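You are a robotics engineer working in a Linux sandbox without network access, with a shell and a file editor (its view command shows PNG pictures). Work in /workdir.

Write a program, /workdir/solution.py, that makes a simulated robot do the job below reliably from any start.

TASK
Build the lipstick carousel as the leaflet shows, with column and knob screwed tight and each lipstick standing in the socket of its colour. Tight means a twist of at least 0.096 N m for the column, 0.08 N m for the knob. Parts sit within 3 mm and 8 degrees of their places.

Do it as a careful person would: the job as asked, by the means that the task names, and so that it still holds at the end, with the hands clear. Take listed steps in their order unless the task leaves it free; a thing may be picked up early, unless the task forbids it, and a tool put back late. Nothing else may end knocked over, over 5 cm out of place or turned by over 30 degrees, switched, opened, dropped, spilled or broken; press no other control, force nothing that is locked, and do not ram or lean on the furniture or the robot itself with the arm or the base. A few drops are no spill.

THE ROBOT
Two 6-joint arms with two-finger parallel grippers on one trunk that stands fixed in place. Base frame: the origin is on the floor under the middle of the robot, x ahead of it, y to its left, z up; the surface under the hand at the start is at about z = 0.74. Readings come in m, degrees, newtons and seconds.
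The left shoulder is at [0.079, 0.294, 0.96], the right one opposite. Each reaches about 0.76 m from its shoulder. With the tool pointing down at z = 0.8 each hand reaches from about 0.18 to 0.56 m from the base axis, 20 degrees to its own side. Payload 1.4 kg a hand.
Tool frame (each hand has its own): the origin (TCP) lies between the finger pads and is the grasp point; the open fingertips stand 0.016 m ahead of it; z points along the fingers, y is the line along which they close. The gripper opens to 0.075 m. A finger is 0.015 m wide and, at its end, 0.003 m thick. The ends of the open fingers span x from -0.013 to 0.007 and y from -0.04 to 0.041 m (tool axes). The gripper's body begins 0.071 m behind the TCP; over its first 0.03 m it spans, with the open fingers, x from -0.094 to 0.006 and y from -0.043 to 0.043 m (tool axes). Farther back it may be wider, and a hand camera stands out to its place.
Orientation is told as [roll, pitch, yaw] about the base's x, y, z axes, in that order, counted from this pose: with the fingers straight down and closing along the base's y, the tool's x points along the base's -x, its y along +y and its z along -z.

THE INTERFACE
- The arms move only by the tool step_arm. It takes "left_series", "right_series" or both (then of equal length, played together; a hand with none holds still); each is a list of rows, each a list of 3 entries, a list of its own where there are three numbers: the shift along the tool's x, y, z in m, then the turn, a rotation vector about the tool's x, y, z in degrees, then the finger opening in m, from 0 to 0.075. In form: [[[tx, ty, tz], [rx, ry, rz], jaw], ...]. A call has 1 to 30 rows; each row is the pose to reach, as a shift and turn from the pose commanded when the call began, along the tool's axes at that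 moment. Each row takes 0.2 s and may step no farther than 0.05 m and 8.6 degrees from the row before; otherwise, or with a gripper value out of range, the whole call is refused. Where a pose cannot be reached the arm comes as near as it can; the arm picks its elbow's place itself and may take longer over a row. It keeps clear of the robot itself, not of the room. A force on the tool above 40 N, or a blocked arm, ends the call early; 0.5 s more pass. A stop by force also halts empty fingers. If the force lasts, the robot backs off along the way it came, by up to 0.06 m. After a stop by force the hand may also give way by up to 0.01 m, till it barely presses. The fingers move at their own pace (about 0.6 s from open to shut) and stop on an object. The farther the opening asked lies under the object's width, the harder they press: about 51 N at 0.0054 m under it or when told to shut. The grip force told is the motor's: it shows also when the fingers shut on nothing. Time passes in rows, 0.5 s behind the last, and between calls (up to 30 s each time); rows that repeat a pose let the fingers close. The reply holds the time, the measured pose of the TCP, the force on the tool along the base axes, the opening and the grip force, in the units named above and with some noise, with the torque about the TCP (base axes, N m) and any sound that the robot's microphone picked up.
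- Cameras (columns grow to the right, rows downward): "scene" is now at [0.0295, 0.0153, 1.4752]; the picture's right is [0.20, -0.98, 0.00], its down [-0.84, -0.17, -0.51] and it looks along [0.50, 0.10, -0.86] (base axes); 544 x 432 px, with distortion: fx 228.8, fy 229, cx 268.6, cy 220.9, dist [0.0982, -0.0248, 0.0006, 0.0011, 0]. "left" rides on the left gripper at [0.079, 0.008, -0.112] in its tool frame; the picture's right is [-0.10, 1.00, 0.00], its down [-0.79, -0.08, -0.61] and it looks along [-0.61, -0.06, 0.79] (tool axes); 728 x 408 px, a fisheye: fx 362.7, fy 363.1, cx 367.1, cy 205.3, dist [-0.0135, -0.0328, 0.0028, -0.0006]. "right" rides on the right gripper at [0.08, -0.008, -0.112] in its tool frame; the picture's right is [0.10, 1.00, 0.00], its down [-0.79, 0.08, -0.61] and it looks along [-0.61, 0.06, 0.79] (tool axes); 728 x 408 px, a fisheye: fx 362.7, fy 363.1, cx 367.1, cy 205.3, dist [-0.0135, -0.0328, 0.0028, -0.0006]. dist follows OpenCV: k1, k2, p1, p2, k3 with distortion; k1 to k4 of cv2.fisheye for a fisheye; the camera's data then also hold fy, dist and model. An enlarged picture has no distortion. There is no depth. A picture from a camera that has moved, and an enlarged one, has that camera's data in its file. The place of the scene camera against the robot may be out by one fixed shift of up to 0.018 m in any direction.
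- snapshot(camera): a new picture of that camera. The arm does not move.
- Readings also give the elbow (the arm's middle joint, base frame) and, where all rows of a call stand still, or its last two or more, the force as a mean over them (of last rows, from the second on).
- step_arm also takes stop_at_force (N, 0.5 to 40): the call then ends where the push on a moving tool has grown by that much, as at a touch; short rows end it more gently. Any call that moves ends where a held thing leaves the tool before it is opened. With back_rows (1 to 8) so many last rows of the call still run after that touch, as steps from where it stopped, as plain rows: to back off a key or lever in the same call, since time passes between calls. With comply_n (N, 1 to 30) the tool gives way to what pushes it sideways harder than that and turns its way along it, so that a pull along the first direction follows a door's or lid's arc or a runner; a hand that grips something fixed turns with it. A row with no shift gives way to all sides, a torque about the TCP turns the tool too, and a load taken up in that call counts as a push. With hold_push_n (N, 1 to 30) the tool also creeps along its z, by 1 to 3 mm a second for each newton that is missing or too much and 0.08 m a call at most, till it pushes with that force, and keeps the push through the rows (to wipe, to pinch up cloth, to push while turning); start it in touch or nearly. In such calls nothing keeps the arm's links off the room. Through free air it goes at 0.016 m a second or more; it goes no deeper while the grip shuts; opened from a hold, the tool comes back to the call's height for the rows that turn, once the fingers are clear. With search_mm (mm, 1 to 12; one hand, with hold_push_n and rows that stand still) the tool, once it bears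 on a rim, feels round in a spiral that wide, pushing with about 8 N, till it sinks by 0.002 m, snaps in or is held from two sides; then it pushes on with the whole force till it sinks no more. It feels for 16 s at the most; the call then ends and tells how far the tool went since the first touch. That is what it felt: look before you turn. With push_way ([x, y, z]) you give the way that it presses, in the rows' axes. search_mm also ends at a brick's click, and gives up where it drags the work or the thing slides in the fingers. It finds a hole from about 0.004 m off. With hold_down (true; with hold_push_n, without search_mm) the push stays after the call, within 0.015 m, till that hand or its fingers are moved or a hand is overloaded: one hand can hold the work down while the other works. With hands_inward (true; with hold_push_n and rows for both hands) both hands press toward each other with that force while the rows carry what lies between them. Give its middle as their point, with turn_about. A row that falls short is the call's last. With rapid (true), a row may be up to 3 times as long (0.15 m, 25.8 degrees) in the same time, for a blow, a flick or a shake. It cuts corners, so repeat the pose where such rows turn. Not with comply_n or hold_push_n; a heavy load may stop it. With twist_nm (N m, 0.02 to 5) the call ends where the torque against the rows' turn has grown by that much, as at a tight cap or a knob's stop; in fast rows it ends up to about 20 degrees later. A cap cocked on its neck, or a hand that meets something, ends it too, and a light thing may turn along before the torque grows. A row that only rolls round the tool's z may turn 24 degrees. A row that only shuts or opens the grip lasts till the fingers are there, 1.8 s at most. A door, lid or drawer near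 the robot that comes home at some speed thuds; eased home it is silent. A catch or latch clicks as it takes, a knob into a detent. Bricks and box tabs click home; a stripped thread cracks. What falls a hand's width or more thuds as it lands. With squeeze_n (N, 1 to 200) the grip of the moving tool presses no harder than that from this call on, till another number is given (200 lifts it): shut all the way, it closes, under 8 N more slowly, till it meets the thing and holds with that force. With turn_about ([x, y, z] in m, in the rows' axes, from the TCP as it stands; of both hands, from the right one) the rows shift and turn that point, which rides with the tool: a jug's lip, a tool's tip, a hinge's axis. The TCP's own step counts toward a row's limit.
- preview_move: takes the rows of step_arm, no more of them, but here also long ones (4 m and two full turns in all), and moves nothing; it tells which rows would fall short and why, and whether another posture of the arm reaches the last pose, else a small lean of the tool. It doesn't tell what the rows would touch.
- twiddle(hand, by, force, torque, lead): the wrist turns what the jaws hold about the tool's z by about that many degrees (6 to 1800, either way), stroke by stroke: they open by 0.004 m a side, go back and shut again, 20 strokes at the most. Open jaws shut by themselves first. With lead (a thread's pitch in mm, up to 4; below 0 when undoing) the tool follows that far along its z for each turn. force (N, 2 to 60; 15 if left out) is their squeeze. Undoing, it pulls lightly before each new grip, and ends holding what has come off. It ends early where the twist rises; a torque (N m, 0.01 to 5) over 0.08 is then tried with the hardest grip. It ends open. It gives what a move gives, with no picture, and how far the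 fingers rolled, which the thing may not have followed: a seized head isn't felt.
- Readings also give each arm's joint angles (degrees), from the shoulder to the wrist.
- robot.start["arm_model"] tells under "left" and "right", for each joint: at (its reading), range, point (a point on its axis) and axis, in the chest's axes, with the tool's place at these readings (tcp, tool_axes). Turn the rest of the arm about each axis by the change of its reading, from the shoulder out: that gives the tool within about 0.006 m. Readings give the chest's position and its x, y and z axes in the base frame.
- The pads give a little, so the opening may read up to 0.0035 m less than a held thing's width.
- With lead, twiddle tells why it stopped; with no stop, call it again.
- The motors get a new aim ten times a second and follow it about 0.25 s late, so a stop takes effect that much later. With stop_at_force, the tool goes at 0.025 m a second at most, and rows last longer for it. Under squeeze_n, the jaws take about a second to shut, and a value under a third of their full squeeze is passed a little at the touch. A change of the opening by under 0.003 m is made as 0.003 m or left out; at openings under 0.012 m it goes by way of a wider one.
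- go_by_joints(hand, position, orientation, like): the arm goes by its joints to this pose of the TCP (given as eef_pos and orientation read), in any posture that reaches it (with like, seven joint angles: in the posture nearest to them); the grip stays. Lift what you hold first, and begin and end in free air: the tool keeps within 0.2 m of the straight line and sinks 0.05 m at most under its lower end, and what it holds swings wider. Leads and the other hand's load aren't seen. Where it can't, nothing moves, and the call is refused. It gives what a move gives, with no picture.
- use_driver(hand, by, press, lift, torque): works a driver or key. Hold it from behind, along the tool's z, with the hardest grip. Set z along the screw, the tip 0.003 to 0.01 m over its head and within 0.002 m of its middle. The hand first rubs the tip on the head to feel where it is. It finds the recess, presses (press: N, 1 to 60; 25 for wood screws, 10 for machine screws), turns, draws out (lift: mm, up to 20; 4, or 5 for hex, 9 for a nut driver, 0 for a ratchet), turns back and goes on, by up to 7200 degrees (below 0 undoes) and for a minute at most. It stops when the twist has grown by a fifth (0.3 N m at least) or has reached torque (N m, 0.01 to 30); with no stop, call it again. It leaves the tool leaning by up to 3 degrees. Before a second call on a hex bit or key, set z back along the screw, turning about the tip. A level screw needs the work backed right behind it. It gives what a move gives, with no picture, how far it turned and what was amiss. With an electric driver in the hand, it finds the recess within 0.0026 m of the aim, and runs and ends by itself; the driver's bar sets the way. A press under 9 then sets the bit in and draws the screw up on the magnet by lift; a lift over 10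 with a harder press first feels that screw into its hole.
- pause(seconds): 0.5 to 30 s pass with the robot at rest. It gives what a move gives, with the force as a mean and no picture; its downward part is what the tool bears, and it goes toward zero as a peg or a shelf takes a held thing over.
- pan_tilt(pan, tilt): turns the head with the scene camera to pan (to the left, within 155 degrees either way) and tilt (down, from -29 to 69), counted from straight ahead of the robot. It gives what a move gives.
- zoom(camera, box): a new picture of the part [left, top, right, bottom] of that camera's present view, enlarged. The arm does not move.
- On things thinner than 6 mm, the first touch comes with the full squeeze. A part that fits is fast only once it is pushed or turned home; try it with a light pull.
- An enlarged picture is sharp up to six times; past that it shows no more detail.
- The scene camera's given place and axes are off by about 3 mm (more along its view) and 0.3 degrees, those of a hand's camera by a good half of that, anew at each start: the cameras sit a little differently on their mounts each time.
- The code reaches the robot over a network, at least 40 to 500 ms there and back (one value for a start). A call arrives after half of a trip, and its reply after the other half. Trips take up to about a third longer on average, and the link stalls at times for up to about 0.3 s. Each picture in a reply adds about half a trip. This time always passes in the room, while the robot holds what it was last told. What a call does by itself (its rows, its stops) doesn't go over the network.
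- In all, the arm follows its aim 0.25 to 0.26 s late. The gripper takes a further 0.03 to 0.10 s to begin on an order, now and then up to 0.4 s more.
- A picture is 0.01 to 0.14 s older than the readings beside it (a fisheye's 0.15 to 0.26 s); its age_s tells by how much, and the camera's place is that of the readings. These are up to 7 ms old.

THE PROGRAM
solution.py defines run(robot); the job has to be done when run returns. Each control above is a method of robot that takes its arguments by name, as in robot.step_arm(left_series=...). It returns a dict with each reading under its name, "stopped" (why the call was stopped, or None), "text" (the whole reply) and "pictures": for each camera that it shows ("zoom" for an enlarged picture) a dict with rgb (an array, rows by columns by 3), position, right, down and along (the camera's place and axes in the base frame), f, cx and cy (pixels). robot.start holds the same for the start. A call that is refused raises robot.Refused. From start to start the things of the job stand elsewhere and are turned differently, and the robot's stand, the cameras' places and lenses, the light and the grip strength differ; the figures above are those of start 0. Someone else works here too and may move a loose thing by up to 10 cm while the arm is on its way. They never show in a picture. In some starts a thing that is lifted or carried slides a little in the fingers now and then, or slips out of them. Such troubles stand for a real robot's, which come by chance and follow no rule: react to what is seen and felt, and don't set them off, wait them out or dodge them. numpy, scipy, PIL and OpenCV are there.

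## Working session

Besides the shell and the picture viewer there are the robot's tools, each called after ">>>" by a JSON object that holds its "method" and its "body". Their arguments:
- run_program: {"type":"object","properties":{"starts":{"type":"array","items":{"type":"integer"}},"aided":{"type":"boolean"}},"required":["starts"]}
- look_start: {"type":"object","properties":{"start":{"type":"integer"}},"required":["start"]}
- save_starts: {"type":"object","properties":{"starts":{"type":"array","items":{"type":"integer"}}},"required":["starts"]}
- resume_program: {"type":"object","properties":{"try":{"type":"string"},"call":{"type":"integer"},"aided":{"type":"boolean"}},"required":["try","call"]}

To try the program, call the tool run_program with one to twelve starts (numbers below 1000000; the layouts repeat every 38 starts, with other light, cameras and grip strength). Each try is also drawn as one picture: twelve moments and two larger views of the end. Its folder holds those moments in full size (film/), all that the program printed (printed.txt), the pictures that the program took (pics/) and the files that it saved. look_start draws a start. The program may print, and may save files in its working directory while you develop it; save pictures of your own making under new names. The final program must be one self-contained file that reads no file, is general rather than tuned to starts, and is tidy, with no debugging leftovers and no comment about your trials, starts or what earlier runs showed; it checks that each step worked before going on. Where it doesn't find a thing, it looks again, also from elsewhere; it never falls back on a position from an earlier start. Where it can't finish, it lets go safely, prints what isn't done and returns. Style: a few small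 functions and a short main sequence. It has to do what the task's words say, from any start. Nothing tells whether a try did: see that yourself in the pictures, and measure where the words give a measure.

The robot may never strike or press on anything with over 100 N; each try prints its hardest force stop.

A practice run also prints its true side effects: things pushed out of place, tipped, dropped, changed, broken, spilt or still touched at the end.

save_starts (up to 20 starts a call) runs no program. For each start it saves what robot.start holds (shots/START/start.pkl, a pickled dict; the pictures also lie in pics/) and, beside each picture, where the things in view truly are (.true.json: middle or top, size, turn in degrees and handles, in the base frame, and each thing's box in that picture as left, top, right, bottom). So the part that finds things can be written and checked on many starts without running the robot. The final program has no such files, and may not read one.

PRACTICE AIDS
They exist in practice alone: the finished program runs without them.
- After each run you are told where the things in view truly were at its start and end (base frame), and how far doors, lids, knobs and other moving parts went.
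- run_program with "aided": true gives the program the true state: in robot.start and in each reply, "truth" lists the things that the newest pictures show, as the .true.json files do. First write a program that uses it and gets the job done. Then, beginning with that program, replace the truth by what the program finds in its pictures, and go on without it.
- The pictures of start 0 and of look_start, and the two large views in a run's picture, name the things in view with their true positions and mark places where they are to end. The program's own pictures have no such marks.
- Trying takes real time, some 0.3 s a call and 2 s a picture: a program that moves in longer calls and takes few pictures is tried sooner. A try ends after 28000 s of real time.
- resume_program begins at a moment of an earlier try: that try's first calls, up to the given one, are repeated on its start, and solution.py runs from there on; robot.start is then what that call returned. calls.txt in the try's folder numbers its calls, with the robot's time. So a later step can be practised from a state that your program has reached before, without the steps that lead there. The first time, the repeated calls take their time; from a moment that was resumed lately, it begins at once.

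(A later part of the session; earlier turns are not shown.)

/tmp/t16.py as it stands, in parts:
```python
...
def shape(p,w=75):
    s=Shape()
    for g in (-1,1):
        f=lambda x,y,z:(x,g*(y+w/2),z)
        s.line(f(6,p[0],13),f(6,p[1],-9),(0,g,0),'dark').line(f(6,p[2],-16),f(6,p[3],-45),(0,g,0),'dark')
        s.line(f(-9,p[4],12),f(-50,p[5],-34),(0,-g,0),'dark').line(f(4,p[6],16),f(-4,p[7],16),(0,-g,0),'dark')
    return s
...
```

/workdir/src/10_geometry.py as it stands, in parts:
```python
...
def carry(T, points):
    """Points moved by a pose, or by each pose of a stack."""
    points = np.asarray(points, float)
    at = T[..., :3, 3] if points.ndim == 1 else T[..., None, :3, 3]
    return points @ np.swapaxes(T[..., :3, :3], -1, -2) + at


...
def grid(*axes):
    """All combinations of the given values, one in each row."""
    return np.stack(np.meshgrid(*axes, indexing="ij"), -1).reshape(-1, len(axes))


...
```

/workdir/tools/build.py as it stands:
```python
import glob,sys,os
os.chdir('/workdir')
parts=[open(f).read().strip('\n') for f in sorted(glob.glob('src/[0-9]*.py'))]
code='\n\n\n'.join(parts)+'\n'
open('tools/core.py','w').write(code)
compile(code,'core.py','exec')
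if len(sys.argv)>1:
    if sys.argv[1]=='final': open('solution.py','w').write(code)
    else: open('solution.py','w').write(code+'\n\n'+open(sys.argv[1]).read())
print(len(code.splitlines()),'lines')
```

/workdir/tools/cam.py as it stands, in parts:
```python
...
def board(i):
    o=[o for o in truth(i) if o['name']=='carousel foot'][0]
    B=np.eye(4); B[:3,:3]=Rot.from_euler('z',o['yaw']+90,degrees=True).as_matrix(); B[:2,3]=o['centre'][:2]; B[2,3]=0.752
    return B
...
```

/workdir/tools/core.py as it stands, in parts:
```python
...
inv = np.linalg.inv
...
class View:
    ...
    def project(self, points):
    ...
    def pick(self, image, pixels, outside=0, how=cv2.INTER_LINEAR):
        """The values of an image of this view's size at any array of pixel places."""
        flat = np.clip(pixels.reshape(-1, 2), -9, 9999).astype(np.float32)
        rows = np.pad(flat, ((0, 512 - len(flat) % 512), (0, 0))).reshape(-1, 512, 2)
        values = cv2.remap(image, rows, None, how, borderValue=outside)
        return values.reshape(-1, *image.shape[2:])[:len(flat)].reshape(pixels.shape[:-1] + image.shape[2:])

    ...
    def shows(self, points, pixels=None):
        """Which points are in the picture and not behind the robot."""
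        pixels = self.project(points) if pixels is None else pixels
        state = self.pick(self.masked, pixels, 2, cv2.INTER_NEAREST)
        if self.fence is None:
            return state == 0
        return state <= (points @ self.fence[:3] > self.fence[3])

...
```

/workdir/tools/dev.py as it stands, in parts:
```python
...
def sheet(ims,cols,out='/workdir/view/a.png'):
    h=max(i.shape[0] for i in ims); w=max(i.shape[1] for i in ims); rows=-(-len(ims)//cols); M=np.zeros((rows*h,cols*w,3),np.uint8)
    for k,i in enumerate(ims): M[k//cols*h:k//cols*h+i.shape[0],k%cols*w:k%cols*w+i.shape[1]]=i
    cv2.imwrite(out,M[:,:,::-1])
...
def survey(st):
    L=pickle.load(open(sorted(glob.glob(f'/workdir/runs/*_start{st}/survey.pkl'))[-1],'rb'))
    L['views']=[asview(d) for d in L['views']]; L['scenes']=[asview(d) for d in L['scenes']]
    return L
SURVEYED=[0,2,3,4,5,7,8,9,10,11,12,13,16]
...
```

```bash
cd /workdir; cat src/55_grips.py src/60_bench.py; cat tools/dev.py tools/mock.py tools/x_survey.py tools/t_plan.py; cat /tmp/t14.py
```

```text
# ---------------------------------------------------------------- choosing grips

SPARE = 12 * MM
BACK = shift(z=-50 * MM)
NO_WAY = -99.0
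# Where a part may be pinched: the width there, from and to which height, the ways round its
# axis (None for any), and how far to either side of the axis; in millimetres and degrees.
HOLDS = {
    "bearing ring": [(48, 0, 8, None, 0)],
    "lower tier": [(28, 15, 29.5, None, 0)],
    "divider": [(3, 25, 60, (0, 180), 14), (50, 15, 60, (90, 270), 0)],
    "column": [(25, 8, 50, None, 0), (10, 52, 85, None, 0)],
    "upper tier": [(25, 6, 23.5, None, 0)],
    "knob": [(27, 11.5, 24.3, None, 0), (19.6, 0, 8, None, 0)],
    "lipstick": [(20, 27, 72, None, 0), (20, 0, 20, None, 0)],
}
GRIP = np.dtype([("tool", float, (4, 4)), ("width", float), ("merit", float)])


def pad_contact(tools, low, high):
    """The length of the z axis between two heights that lies well within the pads."""
    x, _, z = np.moveaxis(carry(inv(tools), np.outer(np.linspace(low, high, 40), Z)), -1, 0) / MM
    slant = np.interp(-z, -FINGER[:, 0], FINGER[:, 1])
    return ((z < 15) & (z > -12) & (x < 4.5) & (x > slant + 1.5)).mean(-1) * (high - low)


@functools.cache
def grips_for(kind, count=9000):
    """Many ways to pinch a part: poses of the tool in the part's frame, with their merits."""
    found = []
    for width, low, high, ways, aside in HOLDS["lipstick" if kind in LIPSTICKS else kind.name]:
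        around = RANDOM.uniform(0, 360, count) if ways is None else RANDOM.choice(ways, count)
        most = 65 if kind.size > 40 * MM and ways is None else 180
        tools = (spin(Z, around * DEG) @ shift(z=RANDOM.uniform(low, high, count) * MM) @ DOWN
                 @ spin(Y, RANDOM.uniform(-most, most, count) * DEG)
                 @ shift(RANDOM.uniform(-2, 3, count) * MM, 0, RANDOM.uniform(-14, -3, count) * MM))
        contact = pad_contact(tools, low * MM, high * MM)
        tools = shift(RANDOM.uniform(-aside, aside, count) * MM) @ tools
        itself, width = [(kind.shape, HERE)], width * MM
        shut = room_for(gripper_balls(width + 2 * MM), tools, itself, 3 * MM)
        opened = np.minimum(*(room_for(gripper_balls(width + SPARE), tools @ shift(z=-back * MM), itself, 5 * MM)
                              for back in (0, 15)))
        grips = np.zeros(count, GRIP)
        grips["tool"], grips["width"] = tools, width
        grips["merit"] = liking(contact, 3.5 * MM, 16 * MM, 2) + liking(opened, 1.5 * MM, 4.5 * MM) - 0.5 * len(found)
        found.append(grips[(grips["merit"] > NO_WAY / 2) & (shut > 0.4 * MM)])
    return np.concatenate(found)


def liking(value, least, ample, weight=1):
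    """0 where a value is ample, falling as it gets less, and NO_WAY below the least."""
    return np.where(value < least, NO_WAY, weight * np.log(np.clip(value, least, ample) / ample))


def access(arm, grips, places, things, rise, budget=2500):
    """For each grip, the best of the places of its part for this arm, and its merit there.

    The open hand has to come and go along its fingers, and the shut one by the rise from above.
    """
    tools = places @ grips["tool"][:, None]
    merits = np.full(tools.shape[:2], NO_WAY)
    tries = np.argwhere(joint_room(arm.joints(tools)) > 1.5 * DEG)
    tools, grips = tools[tuple(tries.T)], grips[tries[:, 0]]
    ways = np.stack([tools, tools @ shift(z=-22 * MM), tools @ BACK, shift(z=rise / 2) @ tools, shift(z=rise) @ tools])
    merit = grips["merit"] + liking(joint_room(arm.joints(ways[::2])).min(0), 1.5 * DEG, 12 * DEG)
    merit -= 0.5 * np.arccos(np.clip(-tools[:, 2, 2], -1, 1)) ** 2
    chosen = np.argsort(RANDOM.uniform(0, 1.5, len(merit)) - merit)[:budget]
    for width in set(grips["width"][chosen]):
        balls = gripper_balls(width + SPARE)
        left, fingers, body = chosen[grips["width"][chosen] == width], 9.0, 9.0
        for way in ways:
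            fingers = np.minimum(fingers, room_for(balls[balls[:, 2] > -25 * MM], way[left], things, 4 * MM))
            body = np.minimum(body, arm.room(way[left], things, balls[balls[:, 2] <= -25 * MM], 15 * MM))
            good = (fingers > 0.4 * MM) & (body > 3 * MM) & (merit[left] > NO_WAY / 2)
            left, fingers, body = left[good], fingers[good], body[good]
        merits[tuple(tries[left].T)] = (merit[left] + liking(fingers, 0.4 * MM, 4 * MM) + liking(body, 3 * MM, 15 * MM)
                                        + liking(arm.reach(ways[::2, left]).min(0), 1 * DEG, 3 * DEG))
    return merits.argmax(1), merits.max(1)


def usable(arm, grips, places, things, rise):
    """Those of the grips that suit one of the places, with their merits lowered by how well."""
    best, merits = access(arm, grips, places, things, rise)
    grips = grips.copy()
    grips["merit"] = merits
    return grips[merits > NO_WAY / 2], places[best[merits > NO_WAY / 2]]
# ---------------------------------------------------------------- the work place

UNKNOWN_PARTS = (Shape().box((-235, -560, -12), (300, 560, 95)), HERE)
UNKNOWN_LEAFLET = (Shape().box((0, -400, -300), (300, 400, 0)), shift(0.115) @ SLOPE)


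class Bench:
    """The robot at its table, and what it knows of the things there."""

    def __init__(self, robot):
        self.robot, self.arms = robot, [Arm(robot, "left"), Arm(robot, "right")]
        self.base, self.leaflet, self.parts, self.views = HERE, UNKNOWN_LEAFLET, [], []
        self.unknown = [UNKNOWN_PARTS]
        self.find_own_place()

    def other(self, arm):
        return self.arms[arm is self.arms[0]]

    def things(self, arm=None, but=()):
        """All that an arm has to keep clear of, or that may hide something from its camera."""
        things = [(BOARD, HERE), (ROOM, HERE), (STAND, self.base), self.leaflet]
        things += [(part.kind.shape, part.pose) for part in self.parts if part.rests and part not in but]
        return things + [other.body() for other in self.arms if other is not arm and other not in but]

    def scene_view(self, reply):
        """The scene camera's view in a reply, placed as it is told, with the robot masked out."""
        picture = reply["pictures"]["scene"]
        view = View(picture, self.base @ camera_place(picture), colour_cast(picture))
        for arm in self.arms:
            balls = arm.body()[0].balls
            view.mask(balls[:, None, :3] + (balls[:, None, 3:] + 10 * MM) * circle(8) @ view.place[:3, :3].T, 0)
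        view.mask([carry(self.base, grid([-0.08, 0.18], np.linspace(-0.43, 0.43, 5), [0.89]))], 0)
        return view

    def stand_at(self, base):
        self.base = base
        for arm in self.arms:
            arm.shoulder = base @ SHOULDERS[arm.side]

    def find_own_place(self):
        """Finds the board with the scene camera, then with each hand's camera."""
        board = find_board(self.scene_view(self.robot.start))
        for arm in self.arms:
            arm.follow([arm.q, HOME])
        for pan in (0, 30, -15):
            if board is None:
                self.arms[0].follow([self.arms[0].q, HOME + [pan * DEG, 0, 0, 0, 0, 0]])
                if "head pan, tilt" in self.robot.start:
                    self.robot.pan_tilt(pan=pan, tilt=55)
                board = find_board(self.scene_view(self.robot.snapshot(camera="scene")))
        if board is None:
            raise Trouble("the board is not to be seen")
        self.stand_at(inv(frame(Z, board[:3, 3], board[:3, 0])))
        offsets = []
        for arm in self.arms:
            self.calibrate(arm)
            offsets.append((arm.tool - arm.shoulder @ arm.read)[:3, 3])
        self.stand_at(pose(at=0.8 * np.mean(offsets, 0)) @ self.base)

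    def calibrate(self, arm):
        """Learns anew where an arm truly is, from two looks at the foot."""
        arm.calibration, seen = Calibration(arm.shoulder), []
        for _ in range(6):
            view = self.look_at(arm, [0, -0.04, 0], 0.33, self.views[-2:])
            seen.append(view.located)
            if seen[-2:] == [True, True]:
                return
            if seen[-2:] == [True, False]:
                arm.calibration = Calibration(arm.shoulder)
        raise Trouble(f"the {arm.side} camera does not find the board")

    def travel(self, arm, tool):
        """Brings a tool to a pose by a way that is clear; the other arm makes room if need be."""
        other = self.other(arm)
        if not other.part:
            self.park(other)
        route = arm.route(tool, self.things(arm) + self.unknown)
        if route is None:
            raise Trouble(f"no clear way for the {arm.side} arm")
        arm.follow(route)

    def park(self, arm):
        if np.abs(arm.q - HOME).max() > 12 * DEG:
            route = arm.route(arm.shoulder @ link_frames(HOME)[-1], self.things(arm) + self.unknown)
            if route is None:
                raise Trouble(f"no clear way back for the {arm.side} arm")
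            arm.follow(route)

    def look(self, arm):
        """A view of a hand's camera, placed by the board if that is in it."""
        view = arm.picture()
        held = [(arm.part.kind.shape, arm.tool @ inv(arm.grip))] if arm.part else []
        view.located = arm.locate(view, self.things(arm)[2:] + held)
        self.views = self.views[-23:] + [view]
        return view

    def outlooks(self, arm, target, distance, earlier=()):
        """The tool's pose for the best look at a place, from a new side, and its merit."""
        around, steep = grid(np.arange(24) * 15 * DEG, np.arange(10, 56, 9) * DEG).T
        tools = pose(at=target) @ spin(Z, around) @ DOWN @ spin(Y, 21 * DEG - steep)
        tools = tools @ pose(at=distance * spin(Y, -21 * DEG)[:3, 2] * -1 - arm.mount[:3, 3])
        tools = tools[arm.reach(tools) > 2 * DEG]
        things = self.things(arm, but=self.arms)
        tools = tools[arm.room(tools, things + self.unknown, arm.balls()) > 25 * MM]
        if not len(tools):
            return -9, None
        eyes = carry(tools, arm.mount[:3, 3])
        ways = unit(eyes - target)
        sight = clearance(target + ways[:, None] * np.linspace(0.05, 0.2, 12)[:, None], things).min(1)
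        merit = 10 * sight - np.abs(np.arccos(ways[:, 2]) - 28 * DEG) - norm((arm.joints(tools) - arm.q) * STRIDES, axis=1)
        for view in earlier:
            merit -= np.exp(-(norm(ways - unit(view.place[:3, 3] - target), axis=1) / 0.4) ** 2)
        return merit.max(), tools[merit.argmax()]

    def look_at(self, arm, target, distance=0.27, earlier=()):
        """Takes a look at a place with this arm, or with the one that suits if none is given."""
        free = [arm] if arm else [arm for arm in self.arms if not arm.part]
        for farther in (1, 1.2, 1.45):
            options = [(*self.outlooks(arm, np.array(target), distance * farther, earlier), arm) for arm in free]
            _, tool, arm = max(options, key=lambda option: option[0])
            if tool is not None:
                self.travel(arm, tool)
                return self.look(arm)
        raise Trouble("no outlook on that place")
import sys; sys.path.insert(0,'/workdir/tools')
import pickle, json, time, glob
from core import *
import core
import cam
np.set_printoptions(linewidth=200,suppress=True,precision=2)
R0=np.diag([-1.,1,-1])
def readpose(r,h):
    T=pose(at=r[h+'_eef_pos']); T[:3,:3]=Rotation.from_euler('xyz',r[h+'_orientation'],degrees=True).as_matrix()@R0; return T
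def draw(view,things,sc=1,im=None,hiders=(),col=(0,255,0),gamma=0.7):
    if im is None:
        im=cv2.resize((255*(view.rgb/255.)**gamma).astype(np.uint8),None,fx=sc,fy=sc,interpolation=cv2.INTER_CUBIC)
    for shape,T in things:
        f=Fit.__new__(Fit); f.shape=shape; f.pose=T
        P=f.edges_in(view,hiders)[0]
        for u in view.project(carry(T,P)): cv2.circle(im,tuple(np.round(((u+0.5)*sc-0.5)*16).astype(int).tolist()),12,col,-1,cv2.LINE_AA,4)
    return im
def sheet(ims,cols,out='/workdir/view/a.png'):
    h=max(i.shape[0] for i in ims); w=max(i.shape[1] for i in ims); rows=-(-len(ims)//cols); M=np.zeros((rows*h,cols*w,3),np.uint8)
    for k,i in enumerate(ims): M[k//cols*h:k//cols*h+i.shape[0],k%cols*w:k%cols*w+i.shape[1]]=i
    cv2.imwrite(out,M[:,:,::-1])
def section(view,c,half,z0,z1,k=10,axis=Z,step=5):
    c=np.array(c,float)*MM; u=unit(np.cross(axis,view.place[:3,3]-c))
    zs=np.arange(z1,z0,-1/k); rs=np.arange(-half,half,1/k)
    P=c+rs[None,:,None]*MM*u+zs[:,None,None]*MM*axis
    im=view.pick(view.rgb,view.project(P),how=cv2.INTER_CUBIC).astype(np.float32); im=(255*np.clip(im/np.percentile(im,99.5),0,1)**0.8).astype(np.uint8)
    for z in range(int(np.ceil(z0/step)*step),int(z1),step):
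        r=min(int(round((z1-z)*k)),len(zs)-1); im[r,::5]=(0,255,255); cv2.putText(im,str(z),(0,r),0,0.4,(0,255,255))
    for x in range(int(np.ceil(-half/step)*step),int(half),step):
        q=int(round((x+half)*k)); im[::5,q]=(0,255,255); cv2.putText(im,str(x),(q,10),0,0.35,(0,255,255))
    return im
def calibrate(make,p0,groups,prior,rounds=4,reach=4,sig=2.0,hiders=lambda g:()):
    """groups: list of (views, pose); each group's pose is free within prior. Fits the parameters."""
    from scipy.optimize import least_squares
    names=list(p0); p=np.array([p0[k] for k in names],float); start=p.copy(); mk=lambda p: make(**dict(zip(names,p)))
    poses=[g[1] for g in groups]
    for it in range(rounds):
        H=np.eye(len(p))/sig**2; b=(start-p)/sig**2; sh=mk(p); alts=[mk(p+1e-3*e) for e in np.eye(len(p))]; res=[]; shares=[]
        for gi,g in enumerate(groups):
            f=Fit(sh,g[1],prior,g[0],hiders(g),(2 if it else 4)*MM,poses[gi]); poses[gi]=T=f.pose; shares.append(f.share)
            if f.share<0.25: continue
            A=[];B=[];m=[]
            for v in g[0]:
                eye=carry(inv(T),v.place[:3,3]); size=v.pixel_size(T[:3,3]); pitch=np.clip(5*size,1.2*MM,4*MM)
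                P,al,out,col=sh.edges(eye,pitch); keep=v.shows(carry(T,P))
                keep[keep]=in_sight(v.place[:3,3],carry(T,(P+0.5*MM*out)[keep]),[(sh,T),*hiders(g)])
                if keep.sum()<3: continue
                noise=np.hypot(0.3,0.12*MM/size); R=T[:3,:3].T; W=carry(T,P[keep])
                n,found,ok=find_edges(v,W,al[keep]@R,out[keep]@R,col[keep],max(reach*(1.5 if it==0 else 1),1.2*MM/size)); u=v.project(W); ms=((found-u)*n).sum(1)
                Jp=[]
                for a in alts:
                    P2=a.edges(eye,pitch)[0]
                    Jp.append(((v.project(carry(T,P2[keep]))-u)*n).sum(1)/1e-3 if len(P2)==len(P) else 0*ms)
                sl=np.stack([((v.project(W+1e-5*e)-u)*n).sum(1)/1e-5 for e in (X,Y,Z)],1); Jt=np.hstack([np.cross(W-T[:3,3],sl),sl])
                sk=noise*(4 if it<rounds/2 else 1.5); w=ok/np.sqrt(1+(ms/sk)**2)/sk/2
                A.append(np.array(Jp).T*w[:,None]); B.append(Jt*w[:,None]); m.append(ms*w); res+=list(np.abs(ms[ok])*size/MM)
            if not A: continue
            A=np.vstack(A);B=np.vstack(B);m=np.concatenate(m); C=inv(B.T@B+inv(prior)); bt=B.T@m-inv(prior)@gap(g[1],T)
            H+=A.T@A-A.T@B@C@B.T@A; b+=A.T@m-A.T@B@C@bt
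        p=p+np.linalg.solve(H,b)
    print('median miss mm',np.median(res).round(3),'share',np.percentile(shares,[10,50,90]),{k:(round(float(v),2),round(float(s),2)) for k,v,s in zip(names,p,np.sqrt(np.diag(inv(H))))})
    return mk(p),poses
def asview(d):
    v=View.__new__(View); v.__dict__.update(d)
    if v.lens.get('model')=='fisheye': cv2.circle(v.masked,(int(v.lens['cx']),int(v.lens['cy'])),int(v.lens['f']*1.48),2,int(v.lens['f']))
    return v
def survey(st):
    L=pickle.load(open(sorted(glob.glob(f'/workdir/runs/*_start{st}/survey.pkl'))[-1],'rb'))
    L['views']=[asview(d) for d in L['views']]; L['scenes']=[asview(d) for d in L['scenes']]
    return L
SURVEYED=[0,2,3,4,5,7,8,9,10,11,12,13,16]
def true_parts(st):
    Bi=inv(cam.board(st)); out=[]
    for o in cam.truth(st):
        if o['name'] in('bearing ring','lower tier','divider','upper tier','lipstick','column','knob'):
            out.append((o['name'],carry(Bi,o['centre']),o['tilt'],o['yaw']+np.degrees(np.arctan2(Bi[1,0],Bi[0,0]))))
    return out
def crop(v,c,half=0.045,n=120):
    e=v.place[:3,3]; F=frame(c-e,c,v.place[:3,0]); g=np.linspace(-half,half,n)
    P=carry(F,np.stack([*np.meshgrid(g,g),np.zeros((n,n))],-1).reshape(-1,3)).reshape(n,n,3)
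    return v.pick(v.rgb,v.project(P),how=cv2.INTER_CUBIC)
KINDS={k.name:k for k in [RING,LOWER_TIER,UPPER_TIER,DIVIDER,COLUMN,KNOB]+LIPSTICKS}
def overlay(v,kind,T,n=200,hiders=(),half=None,gamma=.75,slop=.35*MM):
    """crop about the part, with the model's edge points: green matched, red not"""
    c=(T@kind.middle)[:3,3]; half=half or 0.6*norm(kind.shape.high-kind.shape.low)*(.8 if 'tier' in kind.name else 1)
    u=v.project(c[None])[0]; r=half/v.pixel_size(c); k=n/(2*r)
    M=np.array([[k,0,n/2-k*u[0]],[0,k,n/2-k*u[1]]]); im=cv2.warpAffine(v.rgb,M,(n,n),flags=cv2.INTER_CUBIC); im=(255*np.clip(im/max(np.percentile(im,99.5),1),0,1)**gamma).astype(np.uint8)
    f=Fit.__new__(Fit); f.shape=kind.shape; f.pose=T; f.slop=slop; E=f.edges_in(v,hiders)
    if len(E[0]):
        _,P,nrm,found,noise,_=f.match(v,*E,0); good=P[np.abs(((found-v.project(carry(T,P)))*nrm).sum(1))<2.2*noise]
        for Q,col in((E[0],(255,0,0)),(good,(0,255,0))):
            for p in v.project(carry(T,Q)): cv2.circle(im,tuple(np.round((M@[*p,1])*16).astype(int).tolist()),12,col,-1,cv2.LINE_AA,4)
    return im
from dev import *
class Mock:
    """Ideal kinematics, no pictures."""
    def __init__(s,st):
        s.start=pickle.load(open(f'/workdir/shots/{st}/start.pkl','rb')); s.T={h:readpose(s.start,h) for h in ('left','right')}; s.w={'left':.075,'right':.075}; s.t=0
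    def reply(s):
        r=dict(stopped=None,clock=s.t,text='')
        for h,T in s.T.items():
            r[h+'_eef_pos']=T[:3,3].tolist(); r[h+'_orientation']=Rotation.from_matrix(T[:3,:3]@R0).as_euler('xyz',degrees=True).tolist(); r[h+'_gripper_width']=s.w[h]
        return r
    def step_arm(s,**kw):
        for h in s.T:
            rows=kw.get(h+'_series')
            if rows:
                s.T[h]=s.T[h]@pose(np.radians(rows[-1][1]),rows[-1][0]); s.w[h]=rows[-1][2]; s.t+=0.2*len(rows)+0.8
        return s.reply()
def bench(st):
    b=Bench.__new__(Bench); b.find_own_place=lambda:None; b.__init__(Mock(st)); [a.follow([a.q,HOME]) for a in b.arms]; b.stand_at(inv(cam.board(st)))
    for a in b.arms: a.calibration=Calibration(a.shoulder)
    def look(arm):
        v=type('V',(),dict(place=arm.tool@arm.mount,located=True)); b.views=b.views[-23:]+[v]; return v
    b.look=look
    return b
def layout(st):
    b=bench(st); leaf,res=pickle.load(open(f'/workdir/view/found{st}.pkl','rb')); b.leaflet=(LEAFLET,leaf); tp=true_parts(st); b.unknown=[]
    for n,T in res:
        p=Part(KINDS[n]); p.pose=T.copy(); p.rests=True
        c=min([q[1] for q in tp if q[0] in n],key=lambda c:norm(c-p.middle))
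        if norm(c-p.middle)>.003: p.pose[:3,3]+=c-p.middle
        b.parts.append(p)
    return b
import pickle, time
class Spy:
    def __init__(s,r): s.r=r; s.start=r.start; s.Refused=r.Refused; s.truths=[]
    def __getattr__(s,n):
        f=getattr(s.r,n)
        def g(**kw):
            r=f(**kw)
            if n in('snapshot','zoom'): s.truths.append(r.get('truth'))
            return r
        return g
def run(robot):
    t=time.process_time(); robot=Spy(robot)
    bench=Bench(robot); log=dict(truth=robot.start.get('truth'),base=bench.base)
    first=list(bench.views); bench.views=[]
    for x,y in ((-.09,-.17),(-.07,-.33),(.11,-.33),(.13,-.17),(.13,0),(-.09,0),(-.09,.17),(-.07,.33),(.11,.33),(.13,.17)):
        try:
            arm=bench.arms[y<0 or (y==0 and x>0)]
            bench.look_at(arm,[x,y,0],0.29)
        except Trouble as e: print('trouble',x,y,e)
    for arm in bench.arms: bench.park(arm)
    views=first+bench.views
    sv=bench.scene_view(); scenes=[sv]
    for y in (-.33,0,.33):
        u=sv.project(grid([-.22,.26],[y-.22,y+.22],[0])); box=np.clip(np.r_[u.min(0),u.max(0)],0,[543,431]*2)
        try: scenes.append(bench.scene_view([int(b) for b in box]))
        except robot.Refused as e: print(e)
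    for v in views+scenes: v.maps={}
    log.update(views=[vars(v) for v in views],scenes=[vars(v) for v in scenes],cal=[vars(a.calibration) for a in bench.arms],truths=robot.truths)
    pickle.dump(log,open('survey.pkl','wb'))
    print(''.join('o' if v.located else '-' for v in views),'cpu',round(time.process_time()-t,1),'board',inv(bench.base)[:3,3].round(3))
from mock import *
t=time.process_time()
print({k.name[:5]:len(grips_for(k)) for k in list(KINDS.values())[:7]},time.process_time()-t)
AR=turns(360,15)
for st in ([int(a) for a in sys.argv[1:]] or SURVEYED):
    b=layout(st); t=time.process_time(); s=''; P=lambda n:[p for p in b.parts if n in p.kind.name]
    low,up=P('lower')[0],P('upper')[0]; free=list(range(4))
    for p in P('ring')+[low]+P('divider')+P('column')+[up]+P('knob')+P('lipstick'):
        n=p.kind.name
        if n=='divider': goals=np.array([low.pose@spin(Z,k*np.pi/2)@shift(.044,0,.005)@f for k in free for f in turns(360,180)]); rise=.035
        elif 'lipstick' in n: goals=up.pose@shift(*SOCKETS[LIPSTICKS.index(p.kind)]*MM,.005)@AR; rise=.04
        else: z,rise={'bearing ring':(14,.07),'lower tier':(22,.065),'column':(52,.035),'upper tier':(102,.055),'knob':(126,.03)}[n]; goals=shift(z=z*MM)@AR
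        things=b.things(but=[p]+b.arms); best=(NO_WAY,); cnt=''
        for arm in b.arms:
            g,_=usable(arm,grips_for(p.kind),p.pose[None],things,.035); cnt+='p' if len(g) else '-'
            if len(g): g,pl=usable(arm,g,goals,things,rise)
            if len(g) and g['merit'].max()>best[0]: i=g['merit'].argmax(); best=(g['merit'][i],arm,g[i],pl[i])
        tl=lambda T:round(np.degrees(np.arccos(-T[2,2])))
        if len(best)>1:
            s+=f" {n[:3]} {best[1].side[0]}{best[0]:.1f}/{tl(p.pose@best[2]['tool'])}/{tl(best[3]@best[2]['tool'])}"; p.pose=best[3]
        else: s+=f' {n[:3]} NONE{cnt}{180-tl(p.pose)}'; p.pose=goals[0]
        if n=='divider': free.remove(min(free,key=lambda k:norm(carry(low.pose@spin(Z,k*np.pi/2),[.044,0,0])-p.pose[:3,3])))
    print(st,s,'cpu %.0f'%(time.process_time()-t))
from dev import *
ims=[]
C=[]
for st in (2,3,5,8,13,0,7,12):
    L=survey(st); B=inv(cam.board(st))
    P=carry(B,grid([.165],np.linspace(-.42,.42,60),[.89]))
    for v in L['views']:
        if v.located: C.append((v.shows(P).sum(),carry(inv(B),v.place[:3,3])[0],st,v,B))
C.sort(key=lambda c:-c[0]*(c[1]-.1))
for n,x,st,v,B in C[:4]:
    im=(255*(v.rgb/255.)**.45).astype(np.uint8); print(st,n,carry(inv(B),v.place[:3,3]))
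    for z,col in((.89,(0,255,0)),(.87,(255,0,0))):
        for u in v.project(carry(B,grid([.165],np.linspace(-.42,.42,60),[z]))): cv2.circle(im,tuple(u.round().astype(int).tolist()),1,col,-1)
    ims.append(im)
sheet(ims,2)
```

```bash
cd /workdir; export PYTHONPATH=$PYTHONPATH:/workdir/tools OMP_NUM_THREADS=1; python tools/build.py; cat tools/cam.py | head -40; cat > /tmp/t15.py <<'E'
from dev import *
C=[]
for st in SURVEYED:
    L=survey(st); B=inv(cam.board(st))
    P=carry(B,grid([.165],np.linspace(-.42,.42,60),[.86]))
    for v in L['views']:
        if v.located: C.append((v.shows(P).sum(),carry(inv(B),v.place[:3,3]),st,v,B))
C.sort(key=lambda c:-c[0]*(c[1][0]-.1))
ims=[]
for n,x,st,v,B in C[:6]:
    # rectify on the plane x=0.165 
    ys=np.linspace(.45,-.45,600); zs=np.arange(.95,.72,-.0015)
    P=np.stack(np.broadcast_arrays(.165,ys[None],zs[:,None]),-1)
    im=v.pick(v.rgb,v.project(carry(B,P.reshape(-1,3))).reshape(*P.shape[:2],2)); im=(255*(im/255.)**.45).astype(np.uint8)
    for z in np.arange(.74,.95,.02):
        r=int((.95-z)/.0015); im[r,::8]=(0,255,255); cv2.putText(im,'%d'%round(z*1000),(0,r),0,.35,(0,255,255))
    ims.append(im); print(st,n,(x*1000).round())
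sheet(ims,2)
E
python /tmp/t15.py
```

```text
1392 lines
import numpy as np, json, pickle, cv2
from scipy.spatial.transform import Rotation as Rot
def load(path):
    p=json.load(open(path.replace('.png','.json'))); p['rgb']=cv2.imread(path)[:,:,::-1].copy(); return p
def campose(p):
    T=np.eye(4); R=np.array([p['right'],p['down'],p['along']],float).T
    T[:3,:3]=Rot.from_matrix(R).as_matrix(); T[:3,3]=p['position']; return T
def proj(p,X,T=None):
    T=campose(p) if T is None else T
    c=(np.asarray(X,float)-T[:3,3])@T[:3,:3]
    x,y,z=c[...,0],c[...,1],c[...,2]
    m=p.get('model')
    if m=='fisheye':
        r=np.hypot(x,y)+1e-12; t=np.arctan2(r,z); k=p['dist']
        s=t*(1+k[0]*t**2+k[1]*t**4+k[2]*t**6+k[3]*t**8)/r; a,b=x*s,y*s
    else:
        a,b=x/z,y/z
        if m=='radial':
            k1,k2,p1,p2,k3=p['dist']; r2=a*a+b*b; s=1+k1*r2+k2*r2**2+k3*r2**3
            a,b=a*s+2*p1*a*b+p2*(r2+2*a*a), b*s+p1*(r2+2*b*b)+2*p2*a*b
    return np.stack([p['f']*a+p['cx'],p.get('fy',p['f'])*b+p['cy']],-1)
def ray(p,uv,T=None):
    T=campose(p) if T is None else T
    uv=np.asarray(uv,float).reshape(-1,1,2); K=np.array([[p['f'],0,p['cx']],[0,p.get('fy',p['f']),p['cy']],[0,0,1]])
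    m=p.get('model')
    if m=='fisheye': n=cv2.fisheye.undistortPoints(uv,K,np.array(p['dist'],float))
    else: n=cv2.undistortPoints(uv,K,np.array(p.get('dist',[0,0,0,0,0]),float))
    d=np.c_[n.reshape(-1,2),np.ones(len(n))]@T[:3,:3].T
    return d/np.linalg.norm(d,axis=1,keepdims=True)
def onplane(p,uv,z,T=None):
    T=campose(p) if T is None else T
    d=ray(p,uv,T); return T[:3,3]+d*((z-T[2,3])/d[:,2:3])
def truth(i):
    T={}
    for c in ('scene','left','right'):
        for o in json.load(open(f'/workdir/shots/{i}/pics/000_{c}.true.json'))['things']: T[(o['name'],tuple(o['centre']))]=o
    return list(T.values())
def board(i):
    o=[o for o in truth(i) if o['name']=='carousel foot'][0]
    B=np.eye(4); B[:3,:3]=Rot.from_euler('z',o['yaw']+90,degrees=True).as_matrix(); B[:2,3]=o['centre'][:2]; B[2,3]=0.752
7 47 [ 336. -327. 1053.]
4 26 [ 447. -193. 1021.]
16 21 [ 483. -136.  983.]
9 20 [ 489. -182.  989.]
4 34 [ 322.  161. 1007.]
12 23 [ 427. -174. 1014.]
```

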